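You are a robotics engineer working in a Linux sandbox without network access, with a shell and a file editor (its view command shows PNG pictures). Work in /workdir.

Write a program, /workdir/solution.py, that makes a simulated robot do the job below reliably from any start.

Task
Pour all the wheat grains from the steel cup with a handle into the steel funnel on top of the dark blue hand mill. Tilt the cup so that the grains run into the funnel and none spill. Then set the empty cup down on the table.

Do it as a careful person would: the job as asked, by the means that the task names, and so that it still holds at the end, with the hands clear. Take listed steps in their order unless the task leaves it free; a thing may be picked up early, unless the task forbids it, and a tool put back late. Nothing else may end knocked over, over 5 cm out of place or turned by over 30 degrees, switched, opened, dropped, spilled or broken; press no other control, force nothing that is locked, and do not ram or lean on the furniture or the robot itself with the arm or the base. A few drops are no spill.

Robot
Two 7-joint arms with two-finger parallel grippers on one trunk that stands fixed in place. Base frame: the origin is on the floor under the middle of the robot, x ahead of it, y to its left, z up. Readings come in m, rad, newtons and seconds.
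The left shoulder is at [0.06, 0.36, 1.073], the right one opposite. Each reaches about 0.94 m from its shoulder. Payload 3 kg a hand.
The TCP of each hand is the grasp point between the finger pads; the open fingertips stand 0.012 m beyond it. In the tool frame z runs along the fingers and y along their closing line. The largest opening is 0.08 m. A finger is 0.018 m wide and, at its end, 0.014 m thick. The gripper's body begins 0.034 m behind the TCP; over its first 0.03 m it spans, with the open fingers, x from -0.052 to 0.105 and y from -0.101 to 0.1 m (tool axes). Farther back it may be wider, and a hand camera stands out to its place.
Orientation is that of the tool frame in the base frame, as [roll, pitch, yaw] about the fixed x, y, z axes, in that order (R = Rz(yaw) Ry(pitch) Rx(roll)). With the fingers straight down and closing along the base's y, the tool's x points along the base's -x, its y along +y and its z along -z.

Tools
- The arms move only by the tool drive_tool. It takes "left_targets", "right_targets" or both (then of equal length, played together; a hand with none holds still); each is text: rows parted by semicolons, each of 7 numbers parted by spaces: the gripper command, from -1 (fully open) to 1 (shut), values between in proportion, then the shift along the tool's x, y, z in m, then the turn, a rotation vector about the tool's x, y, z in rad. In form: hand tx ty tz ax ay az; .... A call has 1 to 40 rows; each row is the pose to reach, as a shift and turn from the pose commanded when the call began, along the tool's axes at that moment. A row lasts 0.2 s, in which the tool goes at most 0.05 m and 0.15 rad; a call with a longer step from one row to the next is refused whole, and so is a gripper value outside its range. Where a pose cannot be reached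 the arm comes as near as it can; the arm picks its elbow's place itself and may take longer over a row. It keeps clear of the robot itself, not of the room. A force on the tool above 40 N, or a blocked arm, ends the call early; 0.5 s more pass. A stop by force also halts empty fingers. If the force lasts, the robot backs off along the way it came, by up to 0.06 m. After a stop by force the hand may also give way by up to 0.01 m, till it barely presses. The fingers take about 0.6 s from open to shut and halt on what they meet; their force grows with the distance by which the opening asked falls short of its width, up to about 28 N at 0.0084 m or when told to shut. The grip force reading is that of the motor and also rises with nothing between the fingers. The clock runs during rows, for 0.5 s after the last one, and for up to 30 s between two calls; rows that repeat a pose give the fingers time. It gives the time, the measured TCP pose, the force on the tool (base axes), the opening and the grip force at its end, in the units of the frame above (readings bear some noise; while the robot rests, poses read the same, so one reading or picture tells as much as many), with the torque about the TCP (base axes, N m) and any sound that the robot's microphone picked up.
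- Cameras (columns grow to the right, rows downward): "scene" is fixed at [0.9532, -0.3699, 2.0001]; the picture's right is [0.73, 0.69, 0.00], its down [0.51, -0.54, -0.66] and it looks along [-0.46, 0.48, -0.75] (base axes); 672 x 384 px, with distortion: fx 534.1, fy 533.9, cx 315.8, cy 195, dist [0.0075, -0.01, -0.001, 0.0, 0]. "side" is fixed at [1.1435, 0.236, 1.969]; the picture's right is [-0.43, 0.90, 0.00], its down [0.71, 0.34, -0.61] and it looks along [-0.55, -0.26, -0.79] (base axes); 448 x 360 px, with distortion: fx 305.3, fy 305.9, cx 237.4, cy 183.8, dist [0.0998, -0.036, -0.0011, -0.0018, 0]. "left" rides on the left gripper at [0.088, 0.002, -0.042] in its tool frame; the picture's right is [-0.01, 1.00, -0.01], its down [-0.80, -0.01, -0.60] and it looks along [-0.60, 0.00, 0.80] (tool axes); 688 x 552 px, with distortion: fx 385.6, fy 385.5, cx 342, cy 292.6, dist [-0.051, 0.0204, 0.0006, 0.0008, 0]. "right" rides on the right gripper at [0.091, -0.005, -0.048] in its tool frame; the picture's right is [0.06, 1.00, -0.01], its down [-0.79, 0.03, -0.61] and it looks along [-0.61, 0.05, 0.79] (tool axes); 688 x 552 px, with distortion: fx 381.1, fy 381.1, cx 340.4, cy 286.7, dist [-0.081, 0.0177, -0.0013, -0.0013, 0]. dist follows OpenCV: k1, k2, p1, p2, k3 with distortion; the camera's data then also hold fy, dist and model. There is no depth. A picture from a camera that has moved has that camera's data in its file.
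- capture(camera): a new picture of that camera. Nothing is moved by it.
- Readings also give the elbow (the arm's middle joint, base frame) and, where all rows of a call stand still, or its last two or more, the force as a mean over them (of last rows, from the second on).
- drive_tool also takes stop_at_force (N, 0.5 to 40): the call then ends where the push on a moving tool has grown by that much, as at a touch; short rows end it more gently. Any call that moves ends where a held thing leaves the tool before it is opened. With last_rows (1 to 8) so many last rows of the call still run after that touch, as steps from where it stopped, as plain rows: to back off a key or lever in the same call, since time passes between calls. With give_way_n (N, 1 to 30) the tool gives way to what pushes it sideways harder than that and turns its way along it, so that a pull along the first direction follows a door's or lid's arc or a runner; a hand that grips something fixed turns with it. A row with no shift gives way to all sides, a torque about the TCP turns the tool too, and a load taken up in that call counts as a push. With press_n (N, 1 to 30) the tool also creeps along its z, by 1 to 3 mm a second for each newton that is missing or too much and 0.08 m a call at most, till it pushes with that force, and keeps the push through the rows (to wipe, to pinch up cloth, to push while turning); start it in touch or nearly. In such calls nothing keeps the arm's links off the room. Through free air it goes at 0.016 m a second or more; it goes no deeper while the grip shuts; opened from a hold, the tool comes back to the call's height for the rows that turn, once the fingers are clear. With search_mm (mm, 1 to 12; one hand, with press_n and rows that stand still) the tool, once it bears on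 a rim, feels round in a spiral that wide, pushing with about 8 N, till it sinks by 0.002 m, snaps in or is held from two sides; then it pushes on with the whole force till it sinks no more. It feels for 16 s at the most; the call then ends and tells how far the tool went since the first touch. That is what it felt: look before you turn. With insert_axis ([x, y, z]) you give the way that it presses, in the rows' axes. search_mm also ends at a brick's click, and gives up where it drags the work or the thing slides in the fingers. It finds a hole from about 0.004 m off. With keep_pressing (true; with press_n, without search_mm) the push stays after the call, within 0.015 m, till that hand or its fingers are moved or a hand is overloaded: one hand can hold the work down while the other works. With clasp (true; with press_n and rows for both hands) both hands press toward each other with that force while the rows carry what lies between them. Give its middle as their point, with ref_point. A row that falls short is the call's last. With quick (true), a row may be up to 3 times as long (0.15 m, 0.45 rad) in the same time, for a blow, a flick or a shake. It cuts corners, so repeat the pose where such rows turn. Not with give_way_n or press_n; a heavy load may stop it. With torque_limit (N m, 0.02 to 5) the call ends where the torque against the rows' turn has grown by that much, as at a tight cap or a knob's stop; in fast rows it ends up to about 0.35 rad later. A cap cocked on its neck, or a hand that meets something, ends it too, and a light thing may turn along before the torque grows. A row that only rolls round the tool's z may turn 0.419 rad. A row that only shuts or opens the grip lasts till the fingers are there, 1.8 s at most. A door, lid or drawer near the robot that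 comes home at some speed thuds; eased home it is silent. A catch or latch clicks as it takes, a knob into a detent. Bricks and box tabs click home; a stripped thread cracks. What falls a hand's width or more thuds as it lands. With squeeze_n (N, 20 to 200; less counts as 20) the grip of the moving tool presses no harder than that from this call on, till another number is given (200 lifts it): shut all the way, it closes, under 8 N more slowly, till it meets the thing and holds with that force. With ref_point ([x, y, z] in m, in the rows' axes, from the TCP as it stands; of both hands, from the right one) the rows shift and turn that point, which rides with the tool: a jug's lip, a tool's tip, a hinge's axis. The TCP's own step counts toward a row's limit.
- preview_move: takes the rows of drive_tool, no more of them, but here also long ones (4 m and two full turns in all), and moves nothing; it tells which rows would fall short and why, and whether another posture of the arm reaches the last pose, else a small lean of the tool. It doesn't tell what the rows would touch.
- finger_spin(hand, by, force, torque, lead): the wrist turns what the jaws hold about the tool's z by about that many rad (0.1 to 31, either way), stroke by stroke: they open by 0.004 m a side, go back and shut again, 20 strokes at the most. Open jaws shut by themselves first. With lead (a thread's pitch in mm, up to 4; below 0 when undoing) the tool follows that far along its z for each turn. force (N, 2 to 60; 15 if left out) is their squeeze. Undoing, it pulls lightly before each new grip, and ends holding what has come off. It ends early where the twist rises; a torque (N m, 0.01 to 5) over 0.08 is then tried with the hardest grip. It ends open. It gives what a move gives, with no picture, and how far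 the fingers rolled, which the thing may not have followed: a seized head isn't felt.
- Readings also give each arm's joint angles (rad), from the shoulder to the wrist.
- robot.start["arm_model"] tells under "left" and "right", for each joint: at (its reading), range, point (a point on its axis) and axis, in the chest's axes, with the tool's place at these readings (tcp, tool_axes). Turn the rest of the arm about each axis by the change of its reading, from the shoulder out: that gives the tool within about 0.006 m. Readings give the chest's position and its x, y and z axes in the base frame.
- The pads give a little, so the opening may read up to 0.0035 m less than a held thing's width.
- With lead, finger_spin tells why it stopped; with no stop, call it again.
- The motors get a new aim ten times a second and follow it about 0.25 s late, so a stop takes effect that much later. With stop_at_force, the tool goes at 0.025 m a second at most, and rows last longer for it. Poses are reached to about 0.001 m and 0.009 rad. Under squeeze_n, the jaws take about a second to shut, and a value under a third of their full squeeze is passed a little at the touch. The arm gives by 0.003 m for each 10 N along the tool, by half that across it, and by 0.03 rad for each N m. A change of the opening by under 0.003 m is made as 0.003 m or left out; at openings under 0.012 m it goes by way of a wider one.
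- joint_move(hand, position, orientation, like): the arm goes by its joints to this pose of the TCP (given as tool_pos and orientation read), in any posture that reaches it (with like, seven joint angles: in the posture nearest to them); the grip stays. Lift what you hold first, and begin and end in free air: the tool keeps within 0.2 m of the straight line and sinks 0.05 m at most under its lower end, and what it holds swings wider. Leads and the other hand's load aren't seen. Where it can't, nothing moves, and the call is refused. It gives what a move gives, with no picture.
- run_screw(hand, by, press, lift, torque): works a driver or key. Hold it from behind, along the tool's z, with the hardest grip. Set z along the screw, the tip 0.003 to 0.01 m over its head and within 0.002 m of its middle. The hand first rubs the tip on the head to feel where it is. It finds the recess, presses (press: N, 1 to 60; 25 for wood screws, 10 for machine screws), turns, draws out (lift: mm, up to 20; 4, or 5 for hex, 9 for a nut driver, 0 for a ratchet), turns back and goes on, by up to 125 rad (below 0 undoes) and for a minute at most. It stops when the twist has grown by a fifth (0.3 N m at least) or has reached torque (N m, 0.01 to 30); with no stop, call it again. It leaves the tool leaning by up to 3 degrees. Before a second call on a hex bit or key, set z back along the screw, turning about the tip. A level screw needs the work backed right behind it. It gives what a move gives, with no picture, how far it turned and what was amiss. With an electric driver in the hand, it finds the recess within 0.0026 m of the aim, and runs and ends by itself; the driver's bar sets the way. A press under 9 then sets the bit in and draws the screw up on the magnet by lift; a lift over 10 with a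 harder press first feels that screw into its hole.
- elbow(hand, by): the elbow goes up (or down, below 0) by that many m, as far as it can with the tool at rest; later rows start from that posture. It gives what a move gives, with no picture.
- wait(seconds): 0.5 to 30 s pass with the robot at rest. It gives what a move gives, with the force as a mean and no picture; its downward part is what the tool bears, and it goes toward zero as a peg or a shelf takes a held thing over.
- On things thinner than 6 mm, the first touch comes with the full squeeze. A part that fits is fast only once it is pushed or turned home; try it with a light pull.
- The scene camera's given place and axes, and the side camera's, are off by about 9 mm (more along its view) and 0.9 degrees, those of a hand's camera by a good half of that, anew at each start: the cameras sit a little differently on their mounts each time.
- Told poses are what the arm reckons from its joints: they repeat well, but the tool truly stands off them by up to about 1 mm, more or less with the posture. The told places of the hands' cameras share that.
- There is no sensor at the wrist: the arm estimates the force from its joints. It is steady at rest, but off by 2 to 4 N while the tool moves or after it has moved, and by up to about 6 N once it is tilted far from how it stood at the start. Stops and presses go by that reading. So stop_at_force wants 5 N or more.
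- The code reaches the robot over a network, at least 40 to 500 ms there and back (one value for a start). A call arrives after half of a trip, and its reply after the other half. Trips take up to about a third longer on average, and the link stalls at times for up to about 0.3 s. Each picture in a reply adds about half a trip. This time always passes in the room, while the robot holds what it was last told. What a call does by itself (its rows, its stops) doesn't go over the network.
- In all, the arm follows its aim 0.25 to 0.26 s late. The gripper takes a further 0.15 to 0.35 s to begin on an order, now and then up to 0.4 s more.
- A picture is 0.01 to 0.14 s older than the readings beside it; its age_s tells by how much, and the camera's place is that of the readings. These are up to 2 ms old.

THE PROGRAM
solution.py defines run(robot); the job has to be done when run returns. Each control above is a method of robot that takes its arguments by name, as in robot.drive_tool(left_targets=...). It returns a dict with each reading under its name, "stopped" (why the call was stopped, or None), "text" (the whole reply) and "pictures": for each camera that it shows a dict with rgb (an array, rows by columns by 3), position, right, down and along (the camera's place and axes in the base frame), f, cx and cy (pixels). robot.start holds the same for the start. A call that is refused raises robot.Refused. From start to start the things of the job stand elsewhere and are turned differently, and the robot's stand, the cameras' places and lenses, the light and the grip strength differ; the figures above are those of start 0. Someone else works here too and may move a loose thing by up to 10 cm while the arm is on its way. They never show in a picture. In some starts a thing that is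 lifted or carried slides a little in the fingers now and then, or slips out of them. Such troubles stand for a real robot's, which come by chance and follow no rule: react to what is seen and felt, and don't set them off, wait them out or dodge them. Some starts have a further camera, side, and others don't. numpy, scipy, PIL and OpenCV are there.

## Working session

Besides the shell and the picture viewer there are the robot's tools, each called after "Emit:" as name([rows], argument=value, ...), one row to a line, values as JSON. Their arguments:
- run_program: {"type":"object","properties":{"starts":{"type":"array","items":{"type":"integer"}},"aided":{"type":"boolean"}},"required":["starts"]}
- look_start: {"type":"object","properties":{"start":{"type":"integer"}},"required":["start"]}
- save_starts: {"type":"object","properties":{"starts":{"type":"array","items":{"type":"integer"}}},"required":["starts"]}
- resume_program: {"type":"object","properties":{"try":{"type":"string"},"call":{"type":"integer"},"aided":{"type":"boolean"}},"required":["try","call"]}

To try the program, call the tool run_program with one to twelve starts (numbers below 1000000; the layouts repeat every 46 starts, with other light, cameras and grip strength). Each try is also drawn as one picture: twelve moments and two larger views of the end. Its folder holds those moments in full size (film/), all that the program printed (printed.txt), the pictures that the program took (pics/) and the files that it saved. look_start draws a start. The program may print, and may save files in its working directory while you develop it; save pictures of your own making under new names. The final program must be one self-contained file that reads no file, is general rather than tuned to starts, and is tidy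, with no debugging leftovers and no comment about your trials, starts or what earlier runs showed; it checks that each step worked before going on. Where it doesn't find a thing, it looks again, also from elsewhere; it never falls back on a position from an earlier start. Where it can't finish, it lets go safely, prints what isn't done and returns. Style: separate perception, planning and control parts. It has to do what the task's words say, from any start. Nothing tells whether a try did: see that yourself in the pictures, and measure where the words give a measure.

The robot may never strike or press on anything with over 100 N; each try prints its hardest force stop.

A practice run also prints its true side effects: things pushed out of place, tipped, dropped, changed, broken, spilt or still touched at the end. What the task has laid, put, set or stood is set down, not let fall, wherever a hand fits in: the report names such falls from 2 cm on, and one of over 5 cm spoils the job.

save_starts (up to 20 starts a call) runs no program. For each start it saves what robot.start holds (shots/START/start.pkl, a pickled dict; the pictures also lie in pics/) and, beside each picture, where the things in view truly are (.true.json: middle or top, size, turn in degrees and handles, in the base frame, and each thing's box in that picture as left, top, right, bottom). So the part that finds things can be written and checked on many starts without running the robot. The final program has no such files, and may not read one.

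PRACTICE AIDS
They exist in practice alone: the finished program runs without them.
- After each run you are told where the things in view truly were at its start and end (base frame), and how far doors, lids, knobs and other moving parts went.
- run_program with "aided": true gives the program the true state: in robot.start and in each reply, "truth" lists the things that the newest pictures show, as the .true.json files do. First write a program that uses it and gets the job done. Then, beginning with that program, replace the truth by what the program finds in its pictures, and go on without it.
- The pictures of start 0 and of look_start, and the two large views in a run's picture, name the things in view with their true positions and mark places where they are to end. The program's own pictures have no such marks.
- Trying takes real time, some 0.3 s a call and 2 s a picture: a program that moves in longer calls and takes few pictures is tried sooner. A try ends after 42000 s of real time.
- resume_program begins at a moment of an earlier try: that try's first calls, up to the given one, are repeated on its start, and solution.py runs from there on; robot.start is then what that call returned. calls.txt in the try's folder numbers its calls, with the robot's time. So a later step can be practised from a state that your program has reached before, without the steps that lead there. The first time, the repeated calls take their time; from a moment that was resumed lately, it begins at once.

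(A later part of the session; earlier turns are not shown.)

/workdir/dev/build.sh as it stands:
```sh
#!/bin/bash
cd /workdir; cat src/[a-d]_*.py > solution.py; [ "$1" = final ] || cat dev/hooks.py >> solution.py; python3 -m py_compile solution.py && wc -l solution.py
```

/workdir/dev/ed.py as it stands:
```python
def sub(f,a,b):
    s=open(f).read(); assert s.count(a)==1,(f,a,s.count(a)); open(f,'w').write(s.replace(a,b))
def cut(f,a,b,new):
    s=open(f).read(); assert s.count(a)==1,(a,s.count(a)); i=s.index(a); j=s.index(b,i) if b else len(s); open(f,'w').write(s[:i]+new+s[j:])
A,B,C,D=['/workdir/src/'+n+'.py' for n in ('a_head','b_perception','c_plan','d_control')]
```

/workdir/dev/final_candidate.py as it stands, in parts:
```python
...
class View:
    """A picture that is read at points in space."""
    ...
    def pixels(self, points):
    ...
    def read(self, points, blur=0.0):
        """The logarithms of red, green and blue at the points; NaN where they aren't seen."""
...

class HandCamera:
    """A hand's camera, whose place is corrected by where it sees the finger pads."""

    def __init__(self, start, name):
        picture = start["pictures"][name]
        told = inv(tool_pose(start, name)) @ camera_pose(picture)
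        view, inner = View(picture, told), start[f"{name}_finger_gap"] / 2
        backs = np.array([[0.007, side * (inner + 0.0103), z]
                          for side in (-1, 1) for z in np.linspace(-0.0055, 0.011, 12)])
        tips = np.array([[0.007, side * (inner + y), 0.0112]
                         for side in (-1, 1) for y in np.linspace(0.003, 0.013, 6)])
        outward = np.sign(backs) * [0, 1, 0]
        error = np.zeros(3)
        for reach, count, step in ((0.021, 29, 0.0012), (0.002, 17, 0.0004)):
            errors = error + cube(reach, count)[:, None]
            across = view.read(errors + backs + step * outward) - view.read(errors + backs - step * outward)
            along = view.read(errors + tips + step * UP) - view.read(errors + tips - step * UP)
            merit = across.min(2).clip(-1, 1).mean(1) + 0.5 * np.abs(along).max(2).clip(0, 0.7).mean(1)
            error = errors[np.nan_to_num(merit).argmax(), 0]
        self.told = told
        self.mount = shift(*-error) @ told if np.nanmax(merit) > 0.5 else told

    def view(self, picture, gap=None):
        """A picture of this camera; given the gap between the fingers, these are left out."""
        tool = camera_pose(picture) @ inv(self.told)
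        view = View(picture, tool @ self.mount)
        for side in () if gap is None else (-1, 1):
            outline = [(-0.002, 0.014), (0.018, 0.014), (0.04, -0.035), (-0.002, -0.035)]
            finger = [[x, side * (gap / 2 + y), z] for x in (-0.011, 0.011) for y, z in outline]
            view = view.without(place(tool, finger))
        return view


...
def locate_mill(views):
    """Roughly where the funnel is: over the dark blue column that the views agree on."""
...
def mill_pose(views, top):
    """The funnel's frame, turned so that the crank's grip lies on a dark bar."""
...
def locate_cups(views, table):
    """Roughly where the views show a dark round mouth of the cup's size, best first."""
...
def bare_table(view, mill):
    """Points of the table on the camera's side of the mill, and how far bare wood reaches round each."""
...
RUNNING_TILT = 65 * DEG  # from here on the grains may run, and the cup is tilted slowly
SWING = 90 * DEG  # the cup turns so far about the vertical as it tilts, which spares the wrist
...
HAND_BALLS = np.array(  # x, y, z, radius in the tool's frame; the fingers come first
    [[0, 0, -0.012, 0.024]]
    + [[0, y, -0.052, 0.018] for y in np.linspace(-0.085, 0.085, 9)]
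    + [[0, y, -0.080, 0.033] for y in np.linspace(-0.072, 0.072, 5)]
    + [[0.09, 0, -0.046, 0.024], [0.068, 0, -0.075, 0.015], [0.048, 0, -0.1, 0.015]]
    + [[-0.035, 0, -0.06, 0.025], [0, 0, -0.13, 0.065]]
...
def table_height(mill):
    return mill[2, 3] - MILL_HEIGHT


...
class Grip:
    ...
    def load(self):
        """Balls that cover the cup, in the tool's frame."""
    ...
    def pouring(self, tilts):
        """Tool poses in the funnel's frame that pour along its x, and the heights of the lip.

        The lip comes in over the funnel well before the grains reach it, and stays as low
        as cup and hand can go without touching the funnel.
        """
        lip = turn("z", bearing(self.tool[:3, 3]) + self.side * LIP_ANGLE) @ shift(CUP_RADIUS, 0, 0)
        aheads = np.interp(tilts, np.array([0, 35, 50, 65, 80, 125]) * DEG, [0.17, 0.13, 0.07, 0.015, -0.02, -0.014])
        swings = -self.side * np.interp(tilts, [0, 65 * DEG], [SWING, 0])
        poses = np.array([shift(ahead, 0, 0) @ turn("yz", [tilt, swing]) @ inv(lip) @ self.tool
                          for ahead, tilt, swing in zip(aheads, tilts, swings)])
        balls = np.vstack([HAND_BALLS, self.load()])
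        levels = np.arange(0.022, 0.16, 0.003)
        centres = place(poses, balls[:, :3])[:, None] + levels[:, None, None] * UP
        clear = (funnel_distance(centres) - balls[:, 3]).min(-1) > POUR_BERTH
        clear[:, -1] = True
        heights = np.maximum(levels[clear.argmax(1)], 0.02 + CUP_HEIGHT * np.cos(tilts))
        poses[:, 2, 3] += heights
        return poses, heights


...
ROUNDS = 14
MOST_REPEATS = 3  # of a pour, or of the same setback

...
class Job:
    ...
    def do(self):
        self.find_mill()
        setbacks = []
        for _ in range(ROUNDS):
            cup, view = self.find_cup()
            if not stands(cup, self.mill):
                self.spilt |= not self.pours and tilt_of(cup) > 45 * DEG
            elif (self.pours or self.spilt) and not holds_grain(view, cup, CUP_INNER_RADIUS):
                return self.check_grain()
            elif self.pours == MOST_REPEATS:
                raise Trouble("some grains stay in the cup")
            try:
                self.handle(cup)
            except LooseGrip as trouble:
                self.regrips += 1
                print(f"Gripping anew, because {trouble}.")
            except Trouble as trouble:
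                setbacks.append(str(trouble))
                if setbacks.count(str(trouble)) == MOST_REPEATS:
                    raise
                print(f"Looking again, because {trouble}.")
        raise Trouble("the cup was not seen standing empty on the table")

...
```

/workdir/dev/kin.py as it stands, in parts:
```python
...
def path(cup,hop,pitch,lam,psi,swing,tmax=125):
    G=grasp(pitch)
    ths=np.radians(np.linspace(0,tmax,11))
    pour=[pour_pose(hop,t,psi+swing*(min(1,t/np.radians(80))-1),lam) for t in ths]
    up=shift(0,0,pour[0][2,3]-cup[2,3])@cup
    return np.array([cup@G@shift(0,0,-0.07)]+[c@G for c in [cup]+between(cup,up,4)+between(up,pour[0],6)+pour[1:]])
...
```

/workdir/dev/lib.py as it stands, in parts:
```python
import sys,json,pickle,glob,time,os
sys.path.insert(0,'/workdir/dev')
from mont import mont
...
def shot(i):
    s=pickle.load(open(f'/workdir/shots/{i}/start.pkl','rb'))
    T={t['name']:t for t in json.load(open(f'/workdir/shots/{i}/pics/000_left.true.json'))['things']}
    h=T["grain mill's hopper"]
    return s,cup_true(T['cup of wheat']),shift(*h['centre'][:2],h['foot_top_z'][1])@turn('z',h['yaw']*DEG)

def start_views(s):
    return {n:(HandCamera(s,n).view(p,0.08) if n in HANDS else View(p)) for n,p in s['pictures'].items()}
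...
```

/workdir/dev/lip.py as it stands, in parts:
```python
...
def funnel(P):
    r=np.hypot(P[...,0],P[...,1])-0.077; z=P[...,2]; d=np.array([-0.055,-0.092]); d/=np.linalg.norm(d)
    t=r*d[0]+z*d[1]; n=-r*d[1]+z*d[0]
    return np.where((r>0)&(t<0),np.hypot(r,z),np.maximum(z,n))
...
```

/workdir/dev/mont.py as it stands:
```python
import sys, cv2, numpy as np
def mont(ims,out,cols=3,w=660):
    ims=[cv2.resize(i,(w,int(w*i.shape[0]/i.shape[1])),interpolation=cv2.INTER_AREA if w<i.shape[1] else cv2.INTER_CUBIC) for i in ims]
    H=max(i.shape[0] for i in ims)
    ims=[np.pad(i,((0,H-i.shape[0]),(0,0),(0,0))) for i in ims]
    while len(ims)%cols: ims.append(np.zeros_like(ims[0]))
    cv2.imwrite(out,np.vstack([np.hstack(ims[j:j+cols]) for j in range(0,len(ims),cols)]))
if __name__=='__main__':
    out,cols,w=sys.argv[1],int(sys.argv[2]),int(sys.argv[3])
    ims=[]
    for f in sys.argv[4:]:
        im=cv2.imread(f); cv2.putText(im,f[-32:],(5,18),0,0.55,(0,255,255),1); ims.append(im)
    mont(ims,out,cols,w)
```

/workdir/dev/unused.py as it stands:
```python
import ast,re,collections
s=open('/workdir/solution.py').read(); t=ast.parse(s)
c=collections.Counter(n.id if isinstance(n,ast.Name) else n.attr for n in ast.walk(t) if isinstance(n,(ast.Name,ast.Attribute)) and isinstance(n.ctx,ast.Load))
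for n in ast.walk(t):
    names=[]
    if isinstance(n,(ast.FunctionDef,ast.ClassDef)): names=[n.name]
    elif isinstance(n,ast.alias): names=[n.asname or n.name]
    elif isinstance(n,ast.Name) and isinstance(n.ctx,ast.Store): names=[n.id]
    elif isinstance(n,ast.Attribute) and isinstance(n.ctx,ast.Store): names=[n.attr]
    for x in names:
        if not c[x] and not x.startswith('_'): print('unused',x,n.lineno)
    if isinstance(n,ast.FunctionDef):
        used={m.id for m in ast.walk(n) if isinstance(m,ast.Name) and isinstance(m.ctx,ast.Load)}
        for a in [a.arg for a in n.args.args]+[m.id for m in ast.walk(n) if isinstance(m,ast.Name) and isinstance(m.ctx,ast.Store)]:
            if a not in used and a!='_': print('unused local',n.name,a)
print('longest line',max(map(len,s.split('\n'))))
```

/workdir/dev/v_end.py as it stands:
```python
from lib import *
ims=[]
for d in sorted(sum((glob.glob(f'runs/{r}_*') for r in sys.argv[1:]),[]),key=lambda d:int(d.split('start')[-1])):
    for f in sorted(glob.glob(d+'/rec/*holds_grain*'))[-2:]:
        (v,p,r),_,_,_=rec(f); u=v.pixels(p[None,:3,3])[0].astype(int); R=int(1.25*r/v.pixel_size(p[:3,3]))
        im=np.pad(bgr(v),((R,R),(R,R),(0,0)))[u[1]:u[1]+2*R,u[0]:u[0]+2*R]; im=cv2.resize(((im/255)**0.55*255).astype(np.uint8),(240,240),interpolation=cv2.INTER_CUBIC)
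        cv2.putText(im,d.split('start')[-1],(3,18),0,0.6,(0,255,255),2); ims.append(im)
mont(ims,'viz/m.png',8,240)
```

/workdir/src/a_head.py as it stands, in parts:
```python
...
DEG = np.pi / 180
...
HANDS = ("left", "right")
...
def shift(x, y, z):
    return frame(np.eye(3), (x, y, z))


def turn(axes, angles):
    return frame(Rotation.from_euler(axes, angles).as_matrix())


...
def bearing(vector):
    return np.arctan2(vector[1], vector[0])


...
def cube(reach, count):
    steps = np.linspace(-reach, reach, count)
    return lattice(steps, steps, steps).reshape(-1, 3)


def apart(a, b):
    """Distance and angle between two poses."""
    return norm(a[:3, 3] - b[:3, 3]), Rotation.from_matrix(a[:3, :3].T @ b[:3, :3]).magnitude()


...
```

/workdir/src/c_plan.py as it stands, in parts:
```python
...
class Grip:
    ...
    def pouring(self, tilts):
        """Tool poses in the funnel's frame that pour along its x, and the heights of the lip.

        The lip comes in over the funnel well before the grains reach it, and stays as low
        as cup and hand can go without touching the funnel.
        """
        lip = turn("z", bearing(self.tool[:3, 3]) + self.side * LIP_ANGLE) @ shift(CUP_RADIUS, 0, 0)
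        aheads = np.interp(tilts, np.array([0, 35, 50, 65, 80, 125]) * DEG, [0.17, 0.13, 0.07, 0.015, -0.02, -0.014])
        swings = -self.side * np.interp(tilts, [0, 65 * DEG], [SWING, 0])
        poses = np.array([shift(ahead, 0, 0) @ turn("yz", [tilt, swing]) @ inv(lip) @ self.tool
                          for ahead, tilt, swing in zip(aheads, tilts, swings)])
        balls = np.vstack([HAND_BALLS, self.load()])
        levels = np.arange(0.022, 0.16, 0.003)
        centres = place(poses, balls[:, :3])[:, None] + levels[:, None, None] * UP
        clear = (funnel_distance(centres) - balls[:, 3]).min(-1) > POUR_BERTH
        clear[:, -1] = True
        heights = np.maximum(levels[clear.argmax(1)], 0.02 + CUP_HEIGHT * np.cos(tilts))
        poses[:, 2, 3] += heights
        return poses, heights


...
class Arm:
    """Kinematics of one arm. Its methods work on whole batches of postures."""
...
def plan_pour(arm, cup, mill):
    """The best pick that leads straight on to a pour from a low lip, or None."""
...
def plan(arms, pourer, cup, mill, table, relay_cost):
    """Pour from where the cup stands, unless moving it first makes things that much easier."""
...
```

View /workdir/viz/cal162.png

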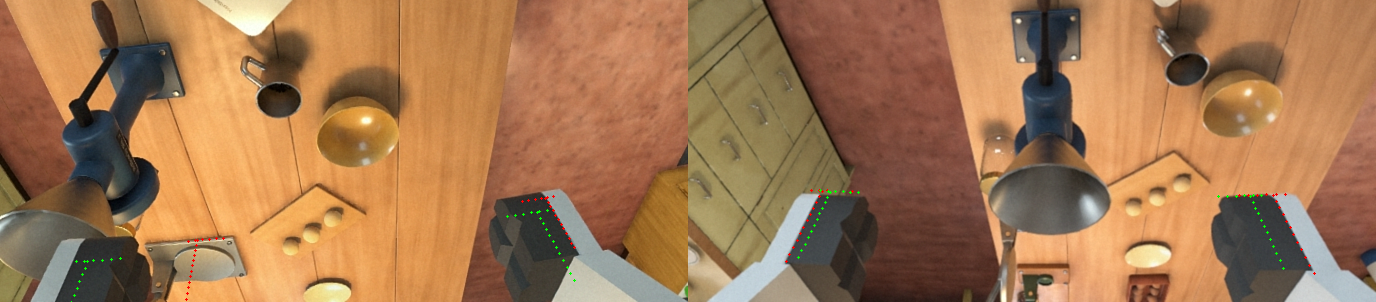

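Emit:
save_starts(starts=[184,185,186,187,188,189,190,191,192,193,194,195,196,197,198,199,200,201,202,203])

```text
shots/184: start.pkl, pics/000_scene.true.json, pics/000_right.true.json, pics/000_left.true.json, pics/000_side.true.json
shots/185: start.pkl, pics/000_scene.true.json, pics/000_right.true.json, pics/000_left.true.json, pics/000_side.true.json
shots/186: start.pkl, pics/000_scene.true.json, pics/000_right.true.json, pics/000_left.true.json, pics/000_side.true.json
shots/187: start.pkl, pics/000_scene.true.json, pics/000_right.true.json, pics/000_left.true.json, pics/000_side.true.json
shots/188: start.pkl, pics/000_scene.true.json, pics/000_right.true.json, pics/000_left.true.json, pics/000_side.true.json
shots/189: start.pkl, pics/000_scene.true.json, pics/000_right.true.json, pics/000_left.true.json, pics/000_side.true.json
shots/190: start.pkl, pics/000_scene.true.json, pics/000_right.true.json, pics/000_left.true.json, pics/000_side.true.json
shots/191: start.pkl, pics/000_scene.true.json, pics/000_right.true.json, pics/000_left.true.json, pics/000_side.true.json
shots/192: start.pkl, pics/000_scene.true.json, pics/000_right.true.json, pics/000_left.true.json, pics/000_side.true.json
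shots/193: start.pkl, pics/000_scene.true.json, pics/000_right.true.json, pics/000_left.true.json, pics/000_side.true.json
shots/194: start.pkl, pics/000_scene.true.json, pics/000_right.true.json, pics/000_left.true.json, pics/000_side.true.json
shots/195: start.pkl, pics/000_scene.true.json, pics/000_right.true.json, pics/000_left.true.json, pics/000_side.true.json
shots/196: start.pkl, pics/000_scene.true.json, pics/000_right.true.json, pics/000_left.true.json, pics/000_side.true.json
shots/197: start.pkl, pics/000_scene.true.json, pics/000_right.true.json, pics/000_left.true.json, pics/000_side.true.json
shots/198: start.pkl, pics/000_scene.true.json, pics/000_right.true.json, pics/000_left.true.json, pics/000_side.true.json
shots/199: start.pkl, pics/000_scene.true.json, pics/000_right.true.json, pics/000_left.true.json, pics/000_side.true.json
shots/200: start.pkl, pics/000_scene.true.json, pics/000_right.true.json, pics/000_left.true.json, pics/000_side.true.json
shots/201: start.pkl, pics/000_scene.true.json, pics/000_right.true.json, pics/000_left.true.json, pics/000_side.true.json
shots/202: start.pkl, pics/000_scene.true.json, pics/000_right.true.json, pics/000_left.true.json, pics/000_side.true.json
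shots/203: start.pkl, pics/000_scene.true.json, pics/000_right.true.json, pics/000_left.true.json, pics/000_side.true.json
```

Emit:
save_starts(starts=[204,205,206,207,208,209,210,211,212,213,214,215,216,217,230,231,232,233,234,235])

```text
shots/204: start.pkl, pics/000_scene.true.json, pics/000_right.true.json, pics/000_left.true.json, pics/000_side.true.json
shots/205: start.pkl, pics/000_scene.true.json, pics/000_right.true.json, pics/000_left.true.json, pics/000_side.true.json
shots/206: start.pkl, pics/000_scene.true.json, pics/000_right.true.json, pics/000_left.true.json, pics/000_side.true.json
shots/207: start.pkl, pics/000_scene.true.json, pics/000_right.true.json, pics/000_left.true.json, pics/000_side.true.json
shots/208: start.pkl, pics/000_scene.true.json, pics/000_right.true.json, pics/000_left.true.json, pics/000_side.true.json
shots/209: start.pkl, pics/000_scene.true.json, pics/000_right.true.json, pics/000_left.true.json, pics/000_side.true.json
shots/210: start.pkl, pics/000_scene.true.json, pics/000_right.true.json, pics/000_left.true.json, pics/000_side.true.json
shots/211: start.pkl, pics/000_scene.true.json, pics/000_right.true.json, pics/000_left.true.json, pics/000_side.true.json
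shots/212: start.pkl, pics/000_scene.true.json, pics/000_right.true.json, pics/000_left.true.json, pics/000_side.true.json
shots/213: start.pkl, pics/000_scene.true.json, pics/000_right.true.json, pics/000_left.true.json, pics/000_side.true.json
shots/214: start.pkl, pics/000_scene.true.json, pics/000_right.true.json, pics/000_left.true.json, pics/000_side.true.json
shots/215: start.pkl, pics/000_scene.true.json, pics/000_right.true.json, pics/000_left.true.json, pics/000_side.true.json
shots/216: start.pkl, pics/000_scene.true.json, pics/000_right.true.json, pics/000_left.true.json, pics/000_side.true.json
shots/217: start.pkl, pics/000_scene.true.json, pics/000_right.true.json, pics/000_left.true.json, pics/000_side.true.json
shots/230: start.pkl, pics/000_scene.true.json, pics/000_right.true.json, pics/000_left.true.json, pics/000_side.true.json
shots/231: start.pkl, pics/000_scene.true.json, pics/000_right.true.json, pics/000_left.true.json, pics/000_side.true.json
shots/232: start.pkl, pics/000_scene.true.json, pics/000_right.true.json, pics/000_left.true.json, pics/000_side.true.json
shots/233: start.pkl, pics/000_scene.true.json, pics/000_right.true.json, pics/000_left.true.json, pics/000_side.true.json
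shots/234: start.pkl, pics/000_scene.true.json, pics/000_right.true.json, pics/000_left.true.json, pics/000_side.true.json
shots/235: start.pkl, pics/000_scene.true.json, pics/000_right.true.json, pics/000_left.true.json, pics/000_side.true.json
```

Emit:
save_starts(starts=[236,237,238,239,240,241,242,243,244,245,246,247,248,249,250,251,252,253,254,255])

```text
shots/236: start.pkl, pics/000_scene.true.json, pics/000_right.true.json, pics/000_left.true.json, pics/000_side.true.json
shots/237: start.pkl, pics/000_scene.true.json, pics/000_right.true.json, pics/000_left.true.json, pics/000_side.true.json
shots/238: start.pkl, pics/000_scene.true.json, pics/000_right.true.json, pics/000_left.true.json, pics/000_side.true.json
shots/239: start.pkl, pics/000_scene.true.json, pics/000_right.true.json, pics/000_left.true.json, pics/000_side.true.json
shots/240: start.pkl, pics/000_scene.true.json, pics/000_right.true.json, pics/000_left.true.json, pics/000_side.true.json
shots/241: start.pkl, pics/000_scene.true.json, pics/000_right.true.json, pics/000_left.true.json, pics/000_side.true.json
shots/242: start.pkl, pics/000_scene.true.json, pics/000_right.true.json, pics/000_left.true.json, pics/000_side.true.json
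shots/243: start.pkl, pics/000_scene.true.json, pics/000_right.true.json, pics/000_left.true.json, pics/000_side.true.json
shots/244: start.pkl, pics/000_scene.true.json, pics/000_right.true.json, pics/000_left.true.json, pics/000_side.true.json
shots/245: start.pkl, pics/000_scene.true.json, pics/000_right.true.json, pics/000_left.true.json, pics/000_side.true.json
shots/246: start.pkl, pics/000_scene.true.json, pics/000_right.true.json, pics/000_left.true.json, pics/000_side.true.json
shots/247: start.pkl, pics/000_scene.true.json, pics/000_right.true.json, pics/000_left.true.json, pics/000_side.true.json
shots/248: start.pkl, pics/000_scene.true.json, pics/000_right.true.json, pics/000_left.true.json, pics/000_side.true.json
shots/249: start.pkl, pics/000_scene.true.json, pics/000_right.true.json, pics/000_left.true.json, pics/000_side.true.json
shots/250: start.pkl, pics/000_scene.true.json, pics/000_right.true.json, pics/000_left.true.json, pics/000_side.true.json
shots/251: start.pkl, pics/000_scene.true.json, pics/000_right.true.json, pics/000_left.true.json, pics/000_side.true.json
shots/252: start.pkl, pics/000_scene.true.json, pics/000_right.true.json, pics/000_left.true.json, pics/000_side.true.json
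shots/253: start.pkl, pics/000_scene.true.json, pics/000_right.true.json, pics/000_left.true.json, pics/000_side.true.json
shots/254: start.pkl, pics/000_scene.true.json, pics/000_right.true.json, pics/000_left.true.json, pics/000_side.true.json
shots/255: start.pkl, pics/000_scene.true.json, pics/000_right.true.json, pics/000_left.true.json, pics/000_side.true.json
```

```bash
cd /workdir && cp -r src dev/src_031 && cat > /tmp/e.py <<'EOF'
import sys; sys.path.insert(0,'/workdir/dev')
from ed import *
sub(B,'''    """A hand's camera, whose place is corrected by where it sees the finger pads."""''','''    """A hand's camera, whose place is corrected by where it sees the pads of both fingers."""''')
cut(B,'''        backs = np.array([[0.007''','''    def view(self, picture, gap=None)''','''        error = np.zeros(3)
        for reach, count, step in ((0.021, 29, 0.0012), (0.002, 17, 0.0004)):
            errors = error + cube(reach, count)
            pads = np.array([pad_merit(view, errors, side, inner, step) for side in (-1, 1)])
            best = (pads.mean(0) + pads.min(0)).argmax()
            error = errors[best]
        self.told = told
        self.pads = pads[:, best]
        self.mount = shift(*-error) @ told if pads[:, best].min() > 0.4 else told

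''')
sub(B,'''class HandCamera:''','''def pad_merit(view, offsets, side, inner, step):
    """For each offset: how clearly the view shows the back and the tip of one finger's dark pad there."""
    def rise(first, last, count, across):
        points = offsets[:, None] + np.linspace(first, last, count) * [1, side, 1]
        return np.nan_to_num(view.read(points + across) - view.read(points - across), nan=0.3)

    back = rise([0.007, inner + 0.0103, -0.0055], [0.007, inner + 0.0103, 0.011], 12, [0, side * step, 0])
    tip = rise([0.007, inner + 0.003, 0.0112], [0.007, inner + 0.013, 0.0112], 6, [0, 0, step])
    return back.min(2).clip(-1, 1).mean(1) + 0.5 * np.abs(tip).max(2).clip(0, 0.7).mean(1)


class HandCamera:''')
EOF
python3 /tmp/e.py; cat > dev/t_cal2.py <<'EOF'
from lib import *
np.set_printoptions(precision=2,suppress=True,linewidth=200)
old={}
for f in sorted(glob.glob('dev/src_031/[ab]_*.py')): exec(open(f).read(),old)
R=[]
for i in sorted(map(int,os.listdir('shots'))):
    s=pickle.load(open(f'shots/{i}/start.pkl','rb'))
    for n in HANDS:
        c=HandCamera(s,n); e=(c.mount-c.told)[:3,3]*1000; eo=(old['HandCamera'](s,n).mount-c.told)[:3,3]*1000
        low=View(s['pictures'][n],c.mount).pixels(np.array([[0.007,0.05,0.011],[0.007,-0.05,0.011]]))[:,1].max()-s['pictures'][n]['rgb'].shape[0]
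        R.append([c.pads.min(),low,norm(e-eo)])
        if norm(e)>20 or norm(e)==0 or norm(e-eo)>1.5 or c.pads.min()<0.7 or low>-55: print(i,n,e,'old',eo,c.pads,'tip row %d'%low,flush=True)
print(len(R),np.percentile(R,[0,5,50,95,100],axis=0).T)
EOF
dev/py dev/t_cal2.py
```

```text
5 right [ 2.25  0.5  -0.5 ] old [ 2.25  0.5  -2.25] [1.11 1.15] tip row -69
25 right [-0.25 -2.5   2.75] old [-0.25 -2.5   0.  ] [0.96 1.05] tip row -64
162 left [-5.5 -0.5 -1.5] old [ 21.   -16.25 -17.75] [0.97 1.08] tip row -61
230 left [ 5.25 -2.5   2.75] old [0. 0. 0.] [1.05 0.87] tip row -33
230 right [-1.5  -6.25  0.25] old [-1.75 -6.25 -3.5 ] [1.   0.91] tip row -59
239 right [ 1.25 -5.   11.75] old [ 1.25 -5.25 10.  ] [0.96 1.03] tip row -79
242 left [-2.75  0.5  13.75] old [0. 0. 0.] [0.84 0.86] tip row -32
190 [[   0.72    0.8     0.96    1.08    1.16]
 [-188.23 -172.08 -130.95  -80.76  -32.48]
 [   0.      0.      0.      0.89   34.85]]
```

```bash
cd /workdir && cat > /tmp/e.py <<'EOF'
import sys; sys.path.insert(0,'/workdir/dev')
from ed import *
sub(B,"        self.pads = pads[:, best]\n","")
sub(B,"pads[:, best].min() > 0.4 ","pads[:, best].min() > 0.55 ")
sub(D,'''                setbacks.append(str(trouble))
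                if setbacks.count(str(trouble)) == MOST_REPEATS:
''','''                setbacks.append(cup)
                if sum(apart(cup, earlier)[0] < 0.02 for earlier in setbacks) >= MOST_REPEATS:
''')
sub(D,"# of a pour, or of the same setback","# of a pour, or of a setback with the cup in the same place")
EOF
python3 /tmp/e.py; cat > dev/t_side.py <<'EOF'
from lib import *
import lib
src=open('/workdir/src/c_plan.py').read().replace('shift(ahead, 0, 0) @ turn("yz", [tilt, swing])','shift(*ahead*turn("z", KK*DEG*self.side*(ahead>0))[:3,0]) @ turn("yz", [tilt, swing])')
exec(src,lib.__dict__)
for i in map(int,sys.argv[1:]):
    s,cup,mill=shot(i); arms=[lib.Arm(s,n) for n in HANDS]; table=bare_table(start_views(s)['left'],mill)
    lib.KK=0; p=lib.plan(arms,arms[1],cup,mill,table,0.2); c=cup if p.spot is None else p.spot
    line='%2d'%i
    for lib.KK in (0,70,90,105):
        p=lib.plan_pour(arms[1],c,mill)
        line+=' | '+('None' if not p else '%+d e%.2f c%.2f dir %d from %d'%(p.grip.side,p.ease,p.cost,bearing((inv(mill)@p.funnel)[:3,0])/DEG%360,bearing((inv(mill)@p.way[-1]@inv(p.grip.tool))[:2,3])/DEG%360))
    print(line,flush=True)
EOF
dev/py dev/t_side.py 0 1 3 4 5 8 10 11 13 15 20
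```

```text
 0 | -1 e1.00 c0.09 dir 227 from 214 | -1 e1.00 c0.09 dir 240 from 166 | -1 e1.00 c0.09 dir 252 from 162 | -1 e1.00 c0.18 dir 252 from 149
 1 | -1 e1.00 c0.07 dir 240 from 226 | -1 e1.00 c0.07 dir 251 from 178 | -1 e1.00 c0.07 dir 251 from 162 | -1 e1.00 c0.07 dir 263 from 161
 3 | -1 e1.00 c0.15 dir 216 from 202 | -1 e1.00 c0.15 dir 227 from 154 | -1 e1.00 c0.14 dir 227 from 138 | -1 e1.00 c0.15 dir 240 from 137
 4 | +1 e1.00 c0.11 dir 276 from 289 | -1 e1.00 c0.20 dir 288 from 214 | -1 e1.00 c0.19 dir 288 from 198 | -1 e1.00 c0.19 dir 288 from 185
 5 | -1 e0.95 c0.11 dir 240 from 226 | -1 e0.98 c0.09 dir 240 from 166 | -1 e0.98 c0.09 dir 252 from 162 | -1 e1.00 c0.18 dir 252 from 149
 8 | -1 e1.00 c0.46 dir 156 from 142 | -1 e0.99 c0.47 dir 251 from 178 | -1 e1.00 c0.46 dir 251 from 161 | -1 e1.00 c0.46 dir 251 from 149
10 | -1 e1.00 c0.14 dir 168 from 154 | -1 e1.00 c0.17 dir 251 from 178 | -1 e1.00 c0.16 dir 251 from 162 | -1 e1.00 c0.17 dir 263 from 161
11 | -1 e1.00 c0.07 dir 144 from 130 | -1 e1.00 c0.11 dir 240 from 166 | -1 e1.00 c0.10 dir 240 from 150 | -1 e1.00 c0.10 dir 240 from 137
13 | -1 e1.00 c0.09 dir 156 from 142 | -1 e1.00 c0.09 dir 240 from 166 | -1 e1.00 c0.09 dir 240 from 150 | -1 e1.00 c0.09 dir 252 from 149
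15 | -1 e1.00 c0.09 dir 240 from 226 | -1 e1.00 c0.09 dir 252 from 178 | -1 e1.00 c0.08 dir 252 from 162 | -1 e1.00 c0.09 dir 263 from 161
20 | -1 e1.00 c0.19 dir 240 from 226 | -1 e1.00 c0.19 dir 252 from 178 | -1 e1.00 c0.19 dir 252 from 161 | -1 e1.00 c0.35 dir 263 from 161
```

```bash
cd /workdir && cat > /tmp/e.py <<'EOF'
import sys; sys.path.insert(0,'/workdir/dev')
from ed import *
sub(C,'''        The lip comes in over the funnel well before the grains reach it, and stays as low
        as cup and hand can go without touching the funnel.
''','''        The lip comes in sideways, from over the open table, well before the grains reach it.
        It stays as low as cup and hand can go without touching the funnel.
''')
cut(C,'''        aheads = np.interp(''','''        balls = np.vstack([HAND_BALLS, self.load()])''','''        aheads = np.interp(tilts / DEG, [80, 125], [-0.02, -0.014])
        asides = self.side * np.interp(tilts / DEG, [0, 35, 50, 65, 80], [0.17, 0.13, 0.07, 0.015, 0])
        swings = -self.side * np.interp(tilts, [0, RUNNING_TILT], [SWING, 0])
        poses = np.array([shift(ahead, aside, 0) @ turn("yz", [tilt, swing]) @ inv(lip) @ self.tool
                          for ahead, aside, tilt, swing in zip(aheads, asides, tilts, swings)])
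''')
EOF
python3 /tmp/e.py; dev/build.sh; cat > dev/t_all.py <<'EOF'
from lib import *
def d(p): return p and '%s%.1f/%.2f/p%d'%(p.arm.name[0],p.ease,p.cost,round(np.arcsin(-p.grip.tool[2,2])/DEG))
if sys.argv[1]=='plan':
  for i in range(34):
    s,cup,mill=shot(i); arms=[Arm(s,n) for n in HANDS]; table=bare_table(start_views(s)['left'],mill)
    p=plan(arms,arms[1],cup,mill,table,0.2)
    print('%d:'%i,d(p),'>'+d(plan_pour(arms[1],p.spot,mill)) if p and p.spot is not None else '',end='; ',flush=True)
else:
  R=[]
  for i in sorted(map(int,os.listdir('shots')))[34:]:
    s,cup,mill=shot(i); V=start_views(s); vs=[V['left'],V['right'],V['scene']]+[V['side']]*(i%2)
    g=locate_mill(vs); e=9 if g is None else norm((g-mill[:3,3])[:2]); y=apart(mill_pose(vs[:2],mill[:3,3]),mill)[1]/DEG
    c=min([norm((x-cup[:3,3])[:2]) for x in locate_cups(vs[:2],table_height(mill))]+[9]); R.append([e,y,c])
    if e>0.04 or y>5 or c>0.03: print('\n',i,e,y,c)
  print('\ncoarse',len(R),np.max(R,0))
EOF
dev/py dev/t_all.py plan > /tmp/a.txt & dev/py dev/t_all.py see; wait; cat /tmp/a.txt
```

```text
1317 solution.py

coarse 61 [0.03157531 4.         0.01255139]
0: l1.0/0.39/p79 >r1.0/0.19/p70; 1: l1.0/0.39/p79 >r1.0/0.07/p79; 2: r1.0/0.08/p79 ; 3: l1.0/0.35/p79 >r1.0/0.14/p79; 4: l1.0/0.41/p79 >r1.0/0.19/p79; 5: l1.0/0.41/p70 >r1.0/0.08/p79; 6: l1.0/0.30/p79 >r1.0/0.08/p79; 7: l1.0/0.28/p79 >r1.0/0.07/p79; 8: r1.0/0.46/p62 ; 9: l1.0/0.46/p62 >r1.0/0.08/p79; 10: l1.0/0.70/p54 >r0.9/0.08/p79; 11: r1.0/0.10/p79 ; 12: l1.0/0.37/p79 >r1.0/0.15/p79; 13: l1.0/0.34/p79 >r1.0/0.08/p79; 14: l1.0/0.38/p79 >r1.0/0.15/p79; 15: l1.0/0.43/p70 >r1.0/0.08/p79; 16: l1.0/0.37/p70 >r1.0/0.09/p79; 17: l0.9/0.45/p62 >r1.0/0.09/p79; 18: l1.0/0.32/p79 >r1.0/0.07/p79; 19: l1.0/0.38/p79 >r1.0/0.15/p79; 20: l1.0/0.58/p79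 >r1.0/0.36/p62; 21: l0.9/0.48/p62 >r1.0/0.08/p79; 22: l1.0/0.38/p79 >r0.9/0.08/p79; 23: l1.0/0.28/p79 >r1.0/0.07/p79; 24: l1.0/0.30/p79 >r1.0/0.08/p79; 25: l1.0/0.40/p79 >r1.0/0.17/p70; 26: l1.0/0.45/p70 >r1.0/0.08/p79; 27: l1.0/0.34/p79 >r1.0/0.08/p79; 28: l1.0/0.37/p79 >r0.9/0.07/p79; 29: l1.0/0.29/p79 >r1.0/0.08/p79; 30: l1.0/0.28/p79 >r1.0/0.07/p79; 31: l1.0/0.60/p79 >r1.0/0.33/p62; 32: l1.0/0.29/p79 >r1.0/0.07/p79; 33: l0.5/1.27/p62 >r0.9/0.56/p54; 
```

Emit:
run_program(starts=[151,162,163,164,165,166,167,168,169,170,171,242], aided=true)

```text
start 151: the program ran to its end; ended at 250 s after 119 calls; force stops 0; side effects: none; picture: runs/036_start151/film.png
truly, at the start (base frame, m): cup of wheat middle [0.75, 0.215, 0.899], turned 120.0 degrees; grain mill's hopper middle [0.728, -0.211, 1.174], turned 3.0 degrees
truly, at the end (base frame, m): cup of wheat middle [0.443, 0.193, 0.899], turned -119.0 degrees; grain mill's hopper middle [0.728, -0.211, 1.174], turned 3.0 degrees
truly, parts that move: grain mill crank turns from 0 (shut) to 360 (open) degrees: 0 at the start, 0 to 0 on the way, 0 at the end; kitchen scale tare button slides from 0 (shut) to 2 (open) mm: -0 at the start, -0 to -0 on the way, -0 at the end; grain mill crank grip turns from 0 (shut) to 360 (open) degrees: 0 at the start, 0 to 0 on the way, 0 at the end
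Gripping anew, because the cup has slid toward the fingertips.
The wheat is in the funnel and the empty cup stands on the table.

start 162: the program ran to its end; ended at 154 s after 66 calls; force stops 0; side effects: none; picture: runs/036_start162/film.png
truly, at the start (base frame, m): cup of wheat middle [0.694, 0.148, 0.901], turned -138.0 degrees; grain mill's hopper middle [0.686, -0.086, 1.176], turned 1.0 degrees
truly, at the end (base frame, m): cup of wheat middle [0.694, 0.148, 0.901], turned -136.0 degrees; grain mill's hopper middle [0.686, -0.086, 1.176], turned 1.0 degrees
truly, parts that move: grain mill crank turns from 0 (shut) to 360 (open) degrees: 0 at the start, 0 to 0 on the way, 0 at the end; burr screw turns from 0 (shut) to 90 (open) degrees: 0 at the start, 0 to 0 on the way, 0 at the end; grain mill crank grip turns from 0 (shut) to 360 (open) degrees: 0 at the start, 0 to 0 on the way, 0 at the end; kitchen scale tare button slides from 0 (shut) to 2 (open) mm: -0 at the start, -0 to -0 on the way, -0 at the end
The wheat is in the funnel and the empty cup stands on the table.

start 163: the program ran to its end; ended at 334 s after 157 calls; force stops 0; side effects: none; picture: runs/036_start163/film.png
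truly, at the start (base frame, m): cup of wheat middle [0.693, 0.483, 0.901], turned 79.0 degrees; grain mill's hopper middle [0.726, -0.086, 1.176], turned 4.0 degrees
truly, at the end (base frame, m): cup of wheat middle [0.492, -0.027, 0.901], turned -60.0 degrees; grain mill's hopper middle [0.726, -0.086, 1.176], turned 4.0 degrees
truly, parts that move: grain mill crank turns from 0 (shut) to 360 (open) degrees: 0 at the start, 0 to 0 on the way, 0 at the end; burr screw turns from 0 (shut) to 90 (open) degrees: 0 at the start, 0 to 0 on the way, 0 at the end; kitchen scale tare button slides from 0 (shut) to 2 (open) mm: -0 at the start, -0 to -0 on the way, -0 at the end; grain mill crank grip turns from 0 (shut) to 360 (open) degrees: 0 at the start, 0 to 0 on the way, 0 at the end; table left south drawer slides from 0 (shut) to 288 (open) mm: 0 at the start, 0 to 0 on the way, 0 at the end
Gripping anew, because the cup has slid toward the fingertips.
Gripping anew, because the cup has slid toward the fingertips.
The wheat is in the funnel and the empty cup stands on the table.

start 164: the program ran to its end; ended at 178 s after 94 calls; force stops 0; side effects: none; picture: runs/036_start164/film.png
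truly, at the start (base frame, m): cup of wheat middle [0.843, 0.268, 0.906], turned 138.0 degrees; grain mill's hopper middle [0.715, -0.265, 1.182], turned -7.0 degrees
truly, at the end (base frame, m): cup of wheat middle [0.536, 0.194, 0.906], turned -62.0 degrees; grain mill's hopper middle [0.715, -0.265, 1.182], turned -7.0 degrees
truly, parts that move: grain mill crank turns from 0 (shut) to 360 (open) degrees: 0 at the start, 0 to 0 on the way, 0 at the end; burr screw turns from 0 (shut) to 90 (open) degrees: 0 at the start, 0 to 0 on the way, 0 at the end; kitchen scale tare button slides from 0 (shut) to 2 (open) mm: -0 at the start, -0 to -0 on the way, -0 at the end; grain mill crank grip turns from 0 (shut) to 360 (open) degrees: 0 at the start, 0 to 0 on the way, 0 at the end
The wheat is in the funnel and the empty cup stands on the table.

start 165: the program ran to its end; ended at 184 s after 94 calls; force stops 0; side effects: none; picture: runs/036_start165/film.png
truly, at the start (base frame, m): cup of wheat middle [0.637, 0.286, 0.905], turned 104.0 degrees; grain mill's hopper middle [0.741, -0.16, 1.18], turned 4.0 degrees
truly, at the end (base frame, m): cup of wheat middle [0.647, 0.015, 0.905], turned -118.0 degrees; grain mill's hopper middle [0.741, -0.16, 1.18], turned 4.0 degrees
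truly, parts that move: grain mill crank turns from 0 (shut) to 360 (open) degrees: 0 at the start, 0 to 0 on the way, 0 at the end; burr screw turns from 0 (shut) to 90 (open) degrees: 0 at the start, 0 to 0 on the way, 0 at the end; kitchen scale tare button slides from 0 (shut) to 2 (open) mm: -0 at the start, -0 to -0 on the way, -0 at the end; grain mill crank grip turns from 0 (shut) to 360 (open) degrees: 0 at the start, 0 to 0 on the way, 0 at the end; table right north drawer slides from 0 (shut) to 288 (open) mm: 0 at the start, 0 to 0 on the way, 0 at the end
The wheat is in the funnel and the empty cup stands on the table.

start 166: the program ran to its end; ended at 219 s after 97 calls; force stops 0; side effects: none; picture: runs/036_start166/film.png
truly, at the start (base frame, m): cup of wheat middle [0.76, 0.308, 0.893], turned -8.0 degrees; grain mill's hopper middle [0.734, -0.096, 1.168], turned 5.0 degrees
truly, at the end (base frame, m): cup of wheat middle [0.466, -0.008, 0.893], turned -59.0 degrees; grain mill's hopper middle [0.734, -0.096, 1.168], turned 5.0 degrees
truly, parts that move: grain mill crank turns from 0 (shut) to 360 (open) degrees: 0 at the start, 0 to 0 on the way, 0 at the end; burr screw turns from 0 (shut) to 90 (open) degrees: 0 at the start, 0 to 0 on the way, 0 at the end; kitchen scale tare button slides from 0 (shut) to 2 (open) mm: -0 at the start, -0 to -0 on the way, -0 at the end; grain mill crank grip turns from 0 (shut) to 360 (open) degrees: 0 at the start, 0 to 0 on the way, 0 at the end
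The wheat is in the funnel and the empty cup stands on the table.

start 167: the program ran to its end; ended at 234 s after 135 calls; force stops 0; side effects: none; picture: runs/036_start167/film.png
truly, at the start (base frame, m): cup of wheat middle [0.651, -0.055, 0.912], turned -100.0 degrees; grain mill's hopper middle [0.684, -0.214, 1.187], turned -7.0 degrees
truly, at the end (base frame, m): cup of wheat middle [0.725, 0.071, 0.912], turned -60.0 degrees; grain mill's hopper middle [0.684, -0.214, 1.187], turned -7.0 degrees
truly, parts that move: grain mill crank turns from 0 (shut) to 360 (open) degrees: 0 at the start, 0 to 0 on the way, 0 at the end; burr screw turns from 0 (shut) to 90 (open) degrees: 0 at the start, 0 to 0 on the way, 0 at the end; grain mill crank grip turns from 0 (shut) to 360 (open) degrees: 0 at the start, 0 to 0 on the way, 0 at the end; kitchen scale tare button slides from 0 (shut) to 2 (open) mm: -0 at the start, -0 to -0 on the way, -0 at the end
Gripping anew, because the cup has slid toward the fingertips.
The wheat is in the funnel and the empty cup stands on the table.

start 168: the program ran to its end; ended at 207 s after 105 calls; force stops 0; side effects: none; picture: runs/036_start168/film.png
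truly, at the start (base frame, m): cup of wheat middle [0.719, 0.317, 0.902], turned -17.0 degrees; grain mill's hopper middle [0.714, -0.101, 1.178], turned 6.0 degrees
truly, at the end (base frame, m): cup of wheat middle [0.432, -0.013, 0.902], turned -59.0 degrees; grain mill's hopper middle [0.714, -0.101, 1.178], turned 6.0 degrees
truly, parts that move: grain mill crank turns from 0 (shut) to 360 (open) degrees: 0 at the start, 0 to 0 on the way, 0 at the end; burr screw turns from 0 (shut) to 90 (open) degrees: 0 at the start, 0 to 0 on the way, 0 at the end; kitchen scale tare button slides from 0 (shut) to 2 (open) mm: -0 at the start, -0 to -0 on the way, -0 at the end; grain mill crank grip turns from 0 (shut) to 360 (open) degrees: 0 at the start, 0 to 0 on the way, 0 at the end
The wheat is in the funnel and the empty cup stands on the table.

start 169: the program ran to its end; ended at 257 s after 122 calls; force stops 0; side effects: none; picture: runs/036_start169/film.png
truly, at the start (base frame, m): cup of wheat middle [0.732, 0.239, 0.909], turned 85.0 degrees; grain mill's hopper middle [0.732, -0.082, 1.184], turned 5.0 degrees
truly, at the end (base frame, m): cup of wheat middle [0.442, -0.037, 0.909], turned -91.0 degrees; grain mill's hopper middle [0.732, -0.082, 1.184], turned 5.0 degrees
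truly, parts that move: grain mill crank turns from 0 (shut) to 360 (open) degrees: 0 at the start, 0 to 0 on the way, 0 at the end; burr screw turns from 0 (shut) to 90 (open) degrees: 0 at the start, 0 to 0 on the way, 0 at the end; kitchen scale tare button slides from 0 (shut) to 2 (open) mm: -0 at the start, -0 to -0 on the way, -0 at the end; grain mill crank grip turns from 0 (shut) to 360 (open) degrees: 0 at the start, 0 to 0 on the way, 0 at the end; table left south drawer slides from 0 (shut) to 288 (open) mm: 0 at the start, 0 to 0 on the way, 0 at the end
Gripping anew, because the cup has slid toward the fingertips.
The wheat is in the funnel and the empty cup stands on the table.

start 170: the program ran to its end; ended at 193 s after 98 calls; force stops 0; side effects: none; picture: runs/036_start170/film.png
truly, at the start (base frame, m): cup of wheat middle [0.819, 0.178, 0.897], turned -36.0 degrees; grain mill's hopper middle [0.675, -0.19, 1.172], turned -6.0 degrees
truly, at the end (base frame, m): cup of wheat middle [0.426, -0.021, 0.897], turned -59.0 degrees; grain mill's hopper middle [0.675, -0.19, 1.172], turned -6.0 degrees
truly, parts that move: grain mill crank turns from 0 (shut) to 360 (open) degrees: 0 at the start, 0 to 0 on the way, 0 at the end; burr screw turns from 0 (shut) to 90 (open) degrees: 0 at the start, 0 to 0 on the way, 0 at the end; grain mill crank grip turns from 0 (shut) to 360 (open) degrees: 0 at the start, 0 to 0 on the way, 0 at the end; kitchen scale tare button slides from 0 (shut) to 2 (open) mm: -0 at the start, -0 to -0 on the way, -0 at the end
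The wheat is in the funnel and the empty cup stands on the table.

start 171: the program ran to its end; ended at 200 s after 96 calls; force stops 0; side effects: none; picture: runs/036_start171/film.png
truly, at the start (base frame, m): cup of wheat middle [0.747, 0.051, 0.903], turned 150.0 degrees; grain mill's hopper middle [0.747, -0.068, 1.178], turned 4.0 degrees
truly, at the end (base frame, m): cup of wheat middle [0.482, 0.363, 0.903], turned -31.0 degrees; grain mill's hopper middle [0.747, -0.068, 1.178], turned 4.0 degrees
truly, parts that move: grain mill crank turns from 0 (shut) to 360 (open) degrees: 0 at the start, 0 to 0 on the way, 0 at the end; burr screw turns from 0 (shut) to 90 (open) degrees: 0 at the start, 0 to 0 on the way, 0 at the end; grain mill crank grip turns from 0 (shut) to 360 (open) degrees: 0 at the start, 0 to 0 on the way, 0 at the end; table left south drawer slides from 0 (shut) to 288 (open) mm: 0 at the start, 0 to 0 on the way, 0 at the end; kitchen scale tare button slides from 0 (shut) to 2 (open) mm: -0 at the start, -0 to -0 on the way, -0 at the end
The wheat is in the funnel and the empty cup stands on the table.

start 242: the program ran to its end; ended at 173 s after 90 calls; force stops 0; side effects: none; picture: runs/036_start242/film.png
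truly, at the start (base frame, m): cup of wheat middle [0.657, 0.143, 0.907], turned 118.0 degrees; grain mill's hopper middle [0.651, -0.207, 1.182], turned -6.0 degrees
truly, at the end (base frame, m): cup of wheat middle [0.436, 0.249, 0.907], turned 91.0 degrees; grain mill's hopper middle [0.651, -0.207, 1.182], turned -6.0 degrees
truly, parts that move: grain mill crank turns from 0 (shut) to 360 (open) degrees: 0 at the start, 0 to 0 on the way, 0 at the end; burr screw turns from 0 (shut) to 90 (open) degrees: 0 at the start, 0 to 0 on the way, 0 at the end; kitchen scale tare button slides from 0 (shut) to 2 (open) mm: -0 at the start, -0 to -0 on the way, -0 at the end; grain mill crank grip turns from 0 (shut) to 360 (open) degrees: 0 at the start, 0 to 0 on the way, 0 at the end
The wheat is in the funnel and the empty cup stands on the table.
```

```bash
cd /workdir && python3 dev/digest.py 036 | grep -E "==|NONE|STOP|CANT|REFUSED|SOUND|room 0.00|room 0.01[0-3]|room -" | grep -B1 -E "NONE|STOP|CANT|REFUSED|SOUND|room" | cut -c1-200; dev/py dev/v_end.py 036 && python3 -c "
import cv2; cv2.imwrite('viz/end036.png',cv2.resize(cv2.imread('viz/m.png'),None,fx=0.6,fy=0.6,interpolation=cv2.INTER_AREA))"; cp -r src dev/src_036
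```

```text
(no output)
```

View /workdir/viz/end036.png

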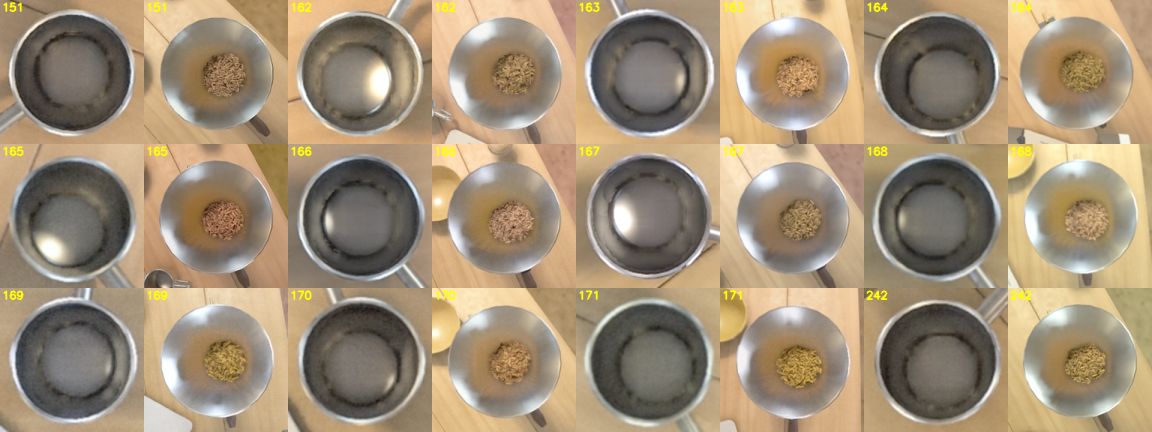

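```bash
cd /workdir && dev/build.sh final && python3 dev/unused.py && grep -nE "truth|open\(|pickle|hooks|trial[s ]|_S\[" solution.py; cp solution.py dev/final_037.py
```

```text
1255 solution.py
unused run 1245
longest line 118
306:            middle = least_squares(lambda trial: np.r_[misses(trial, points), 10 * (trial - guess)],
```

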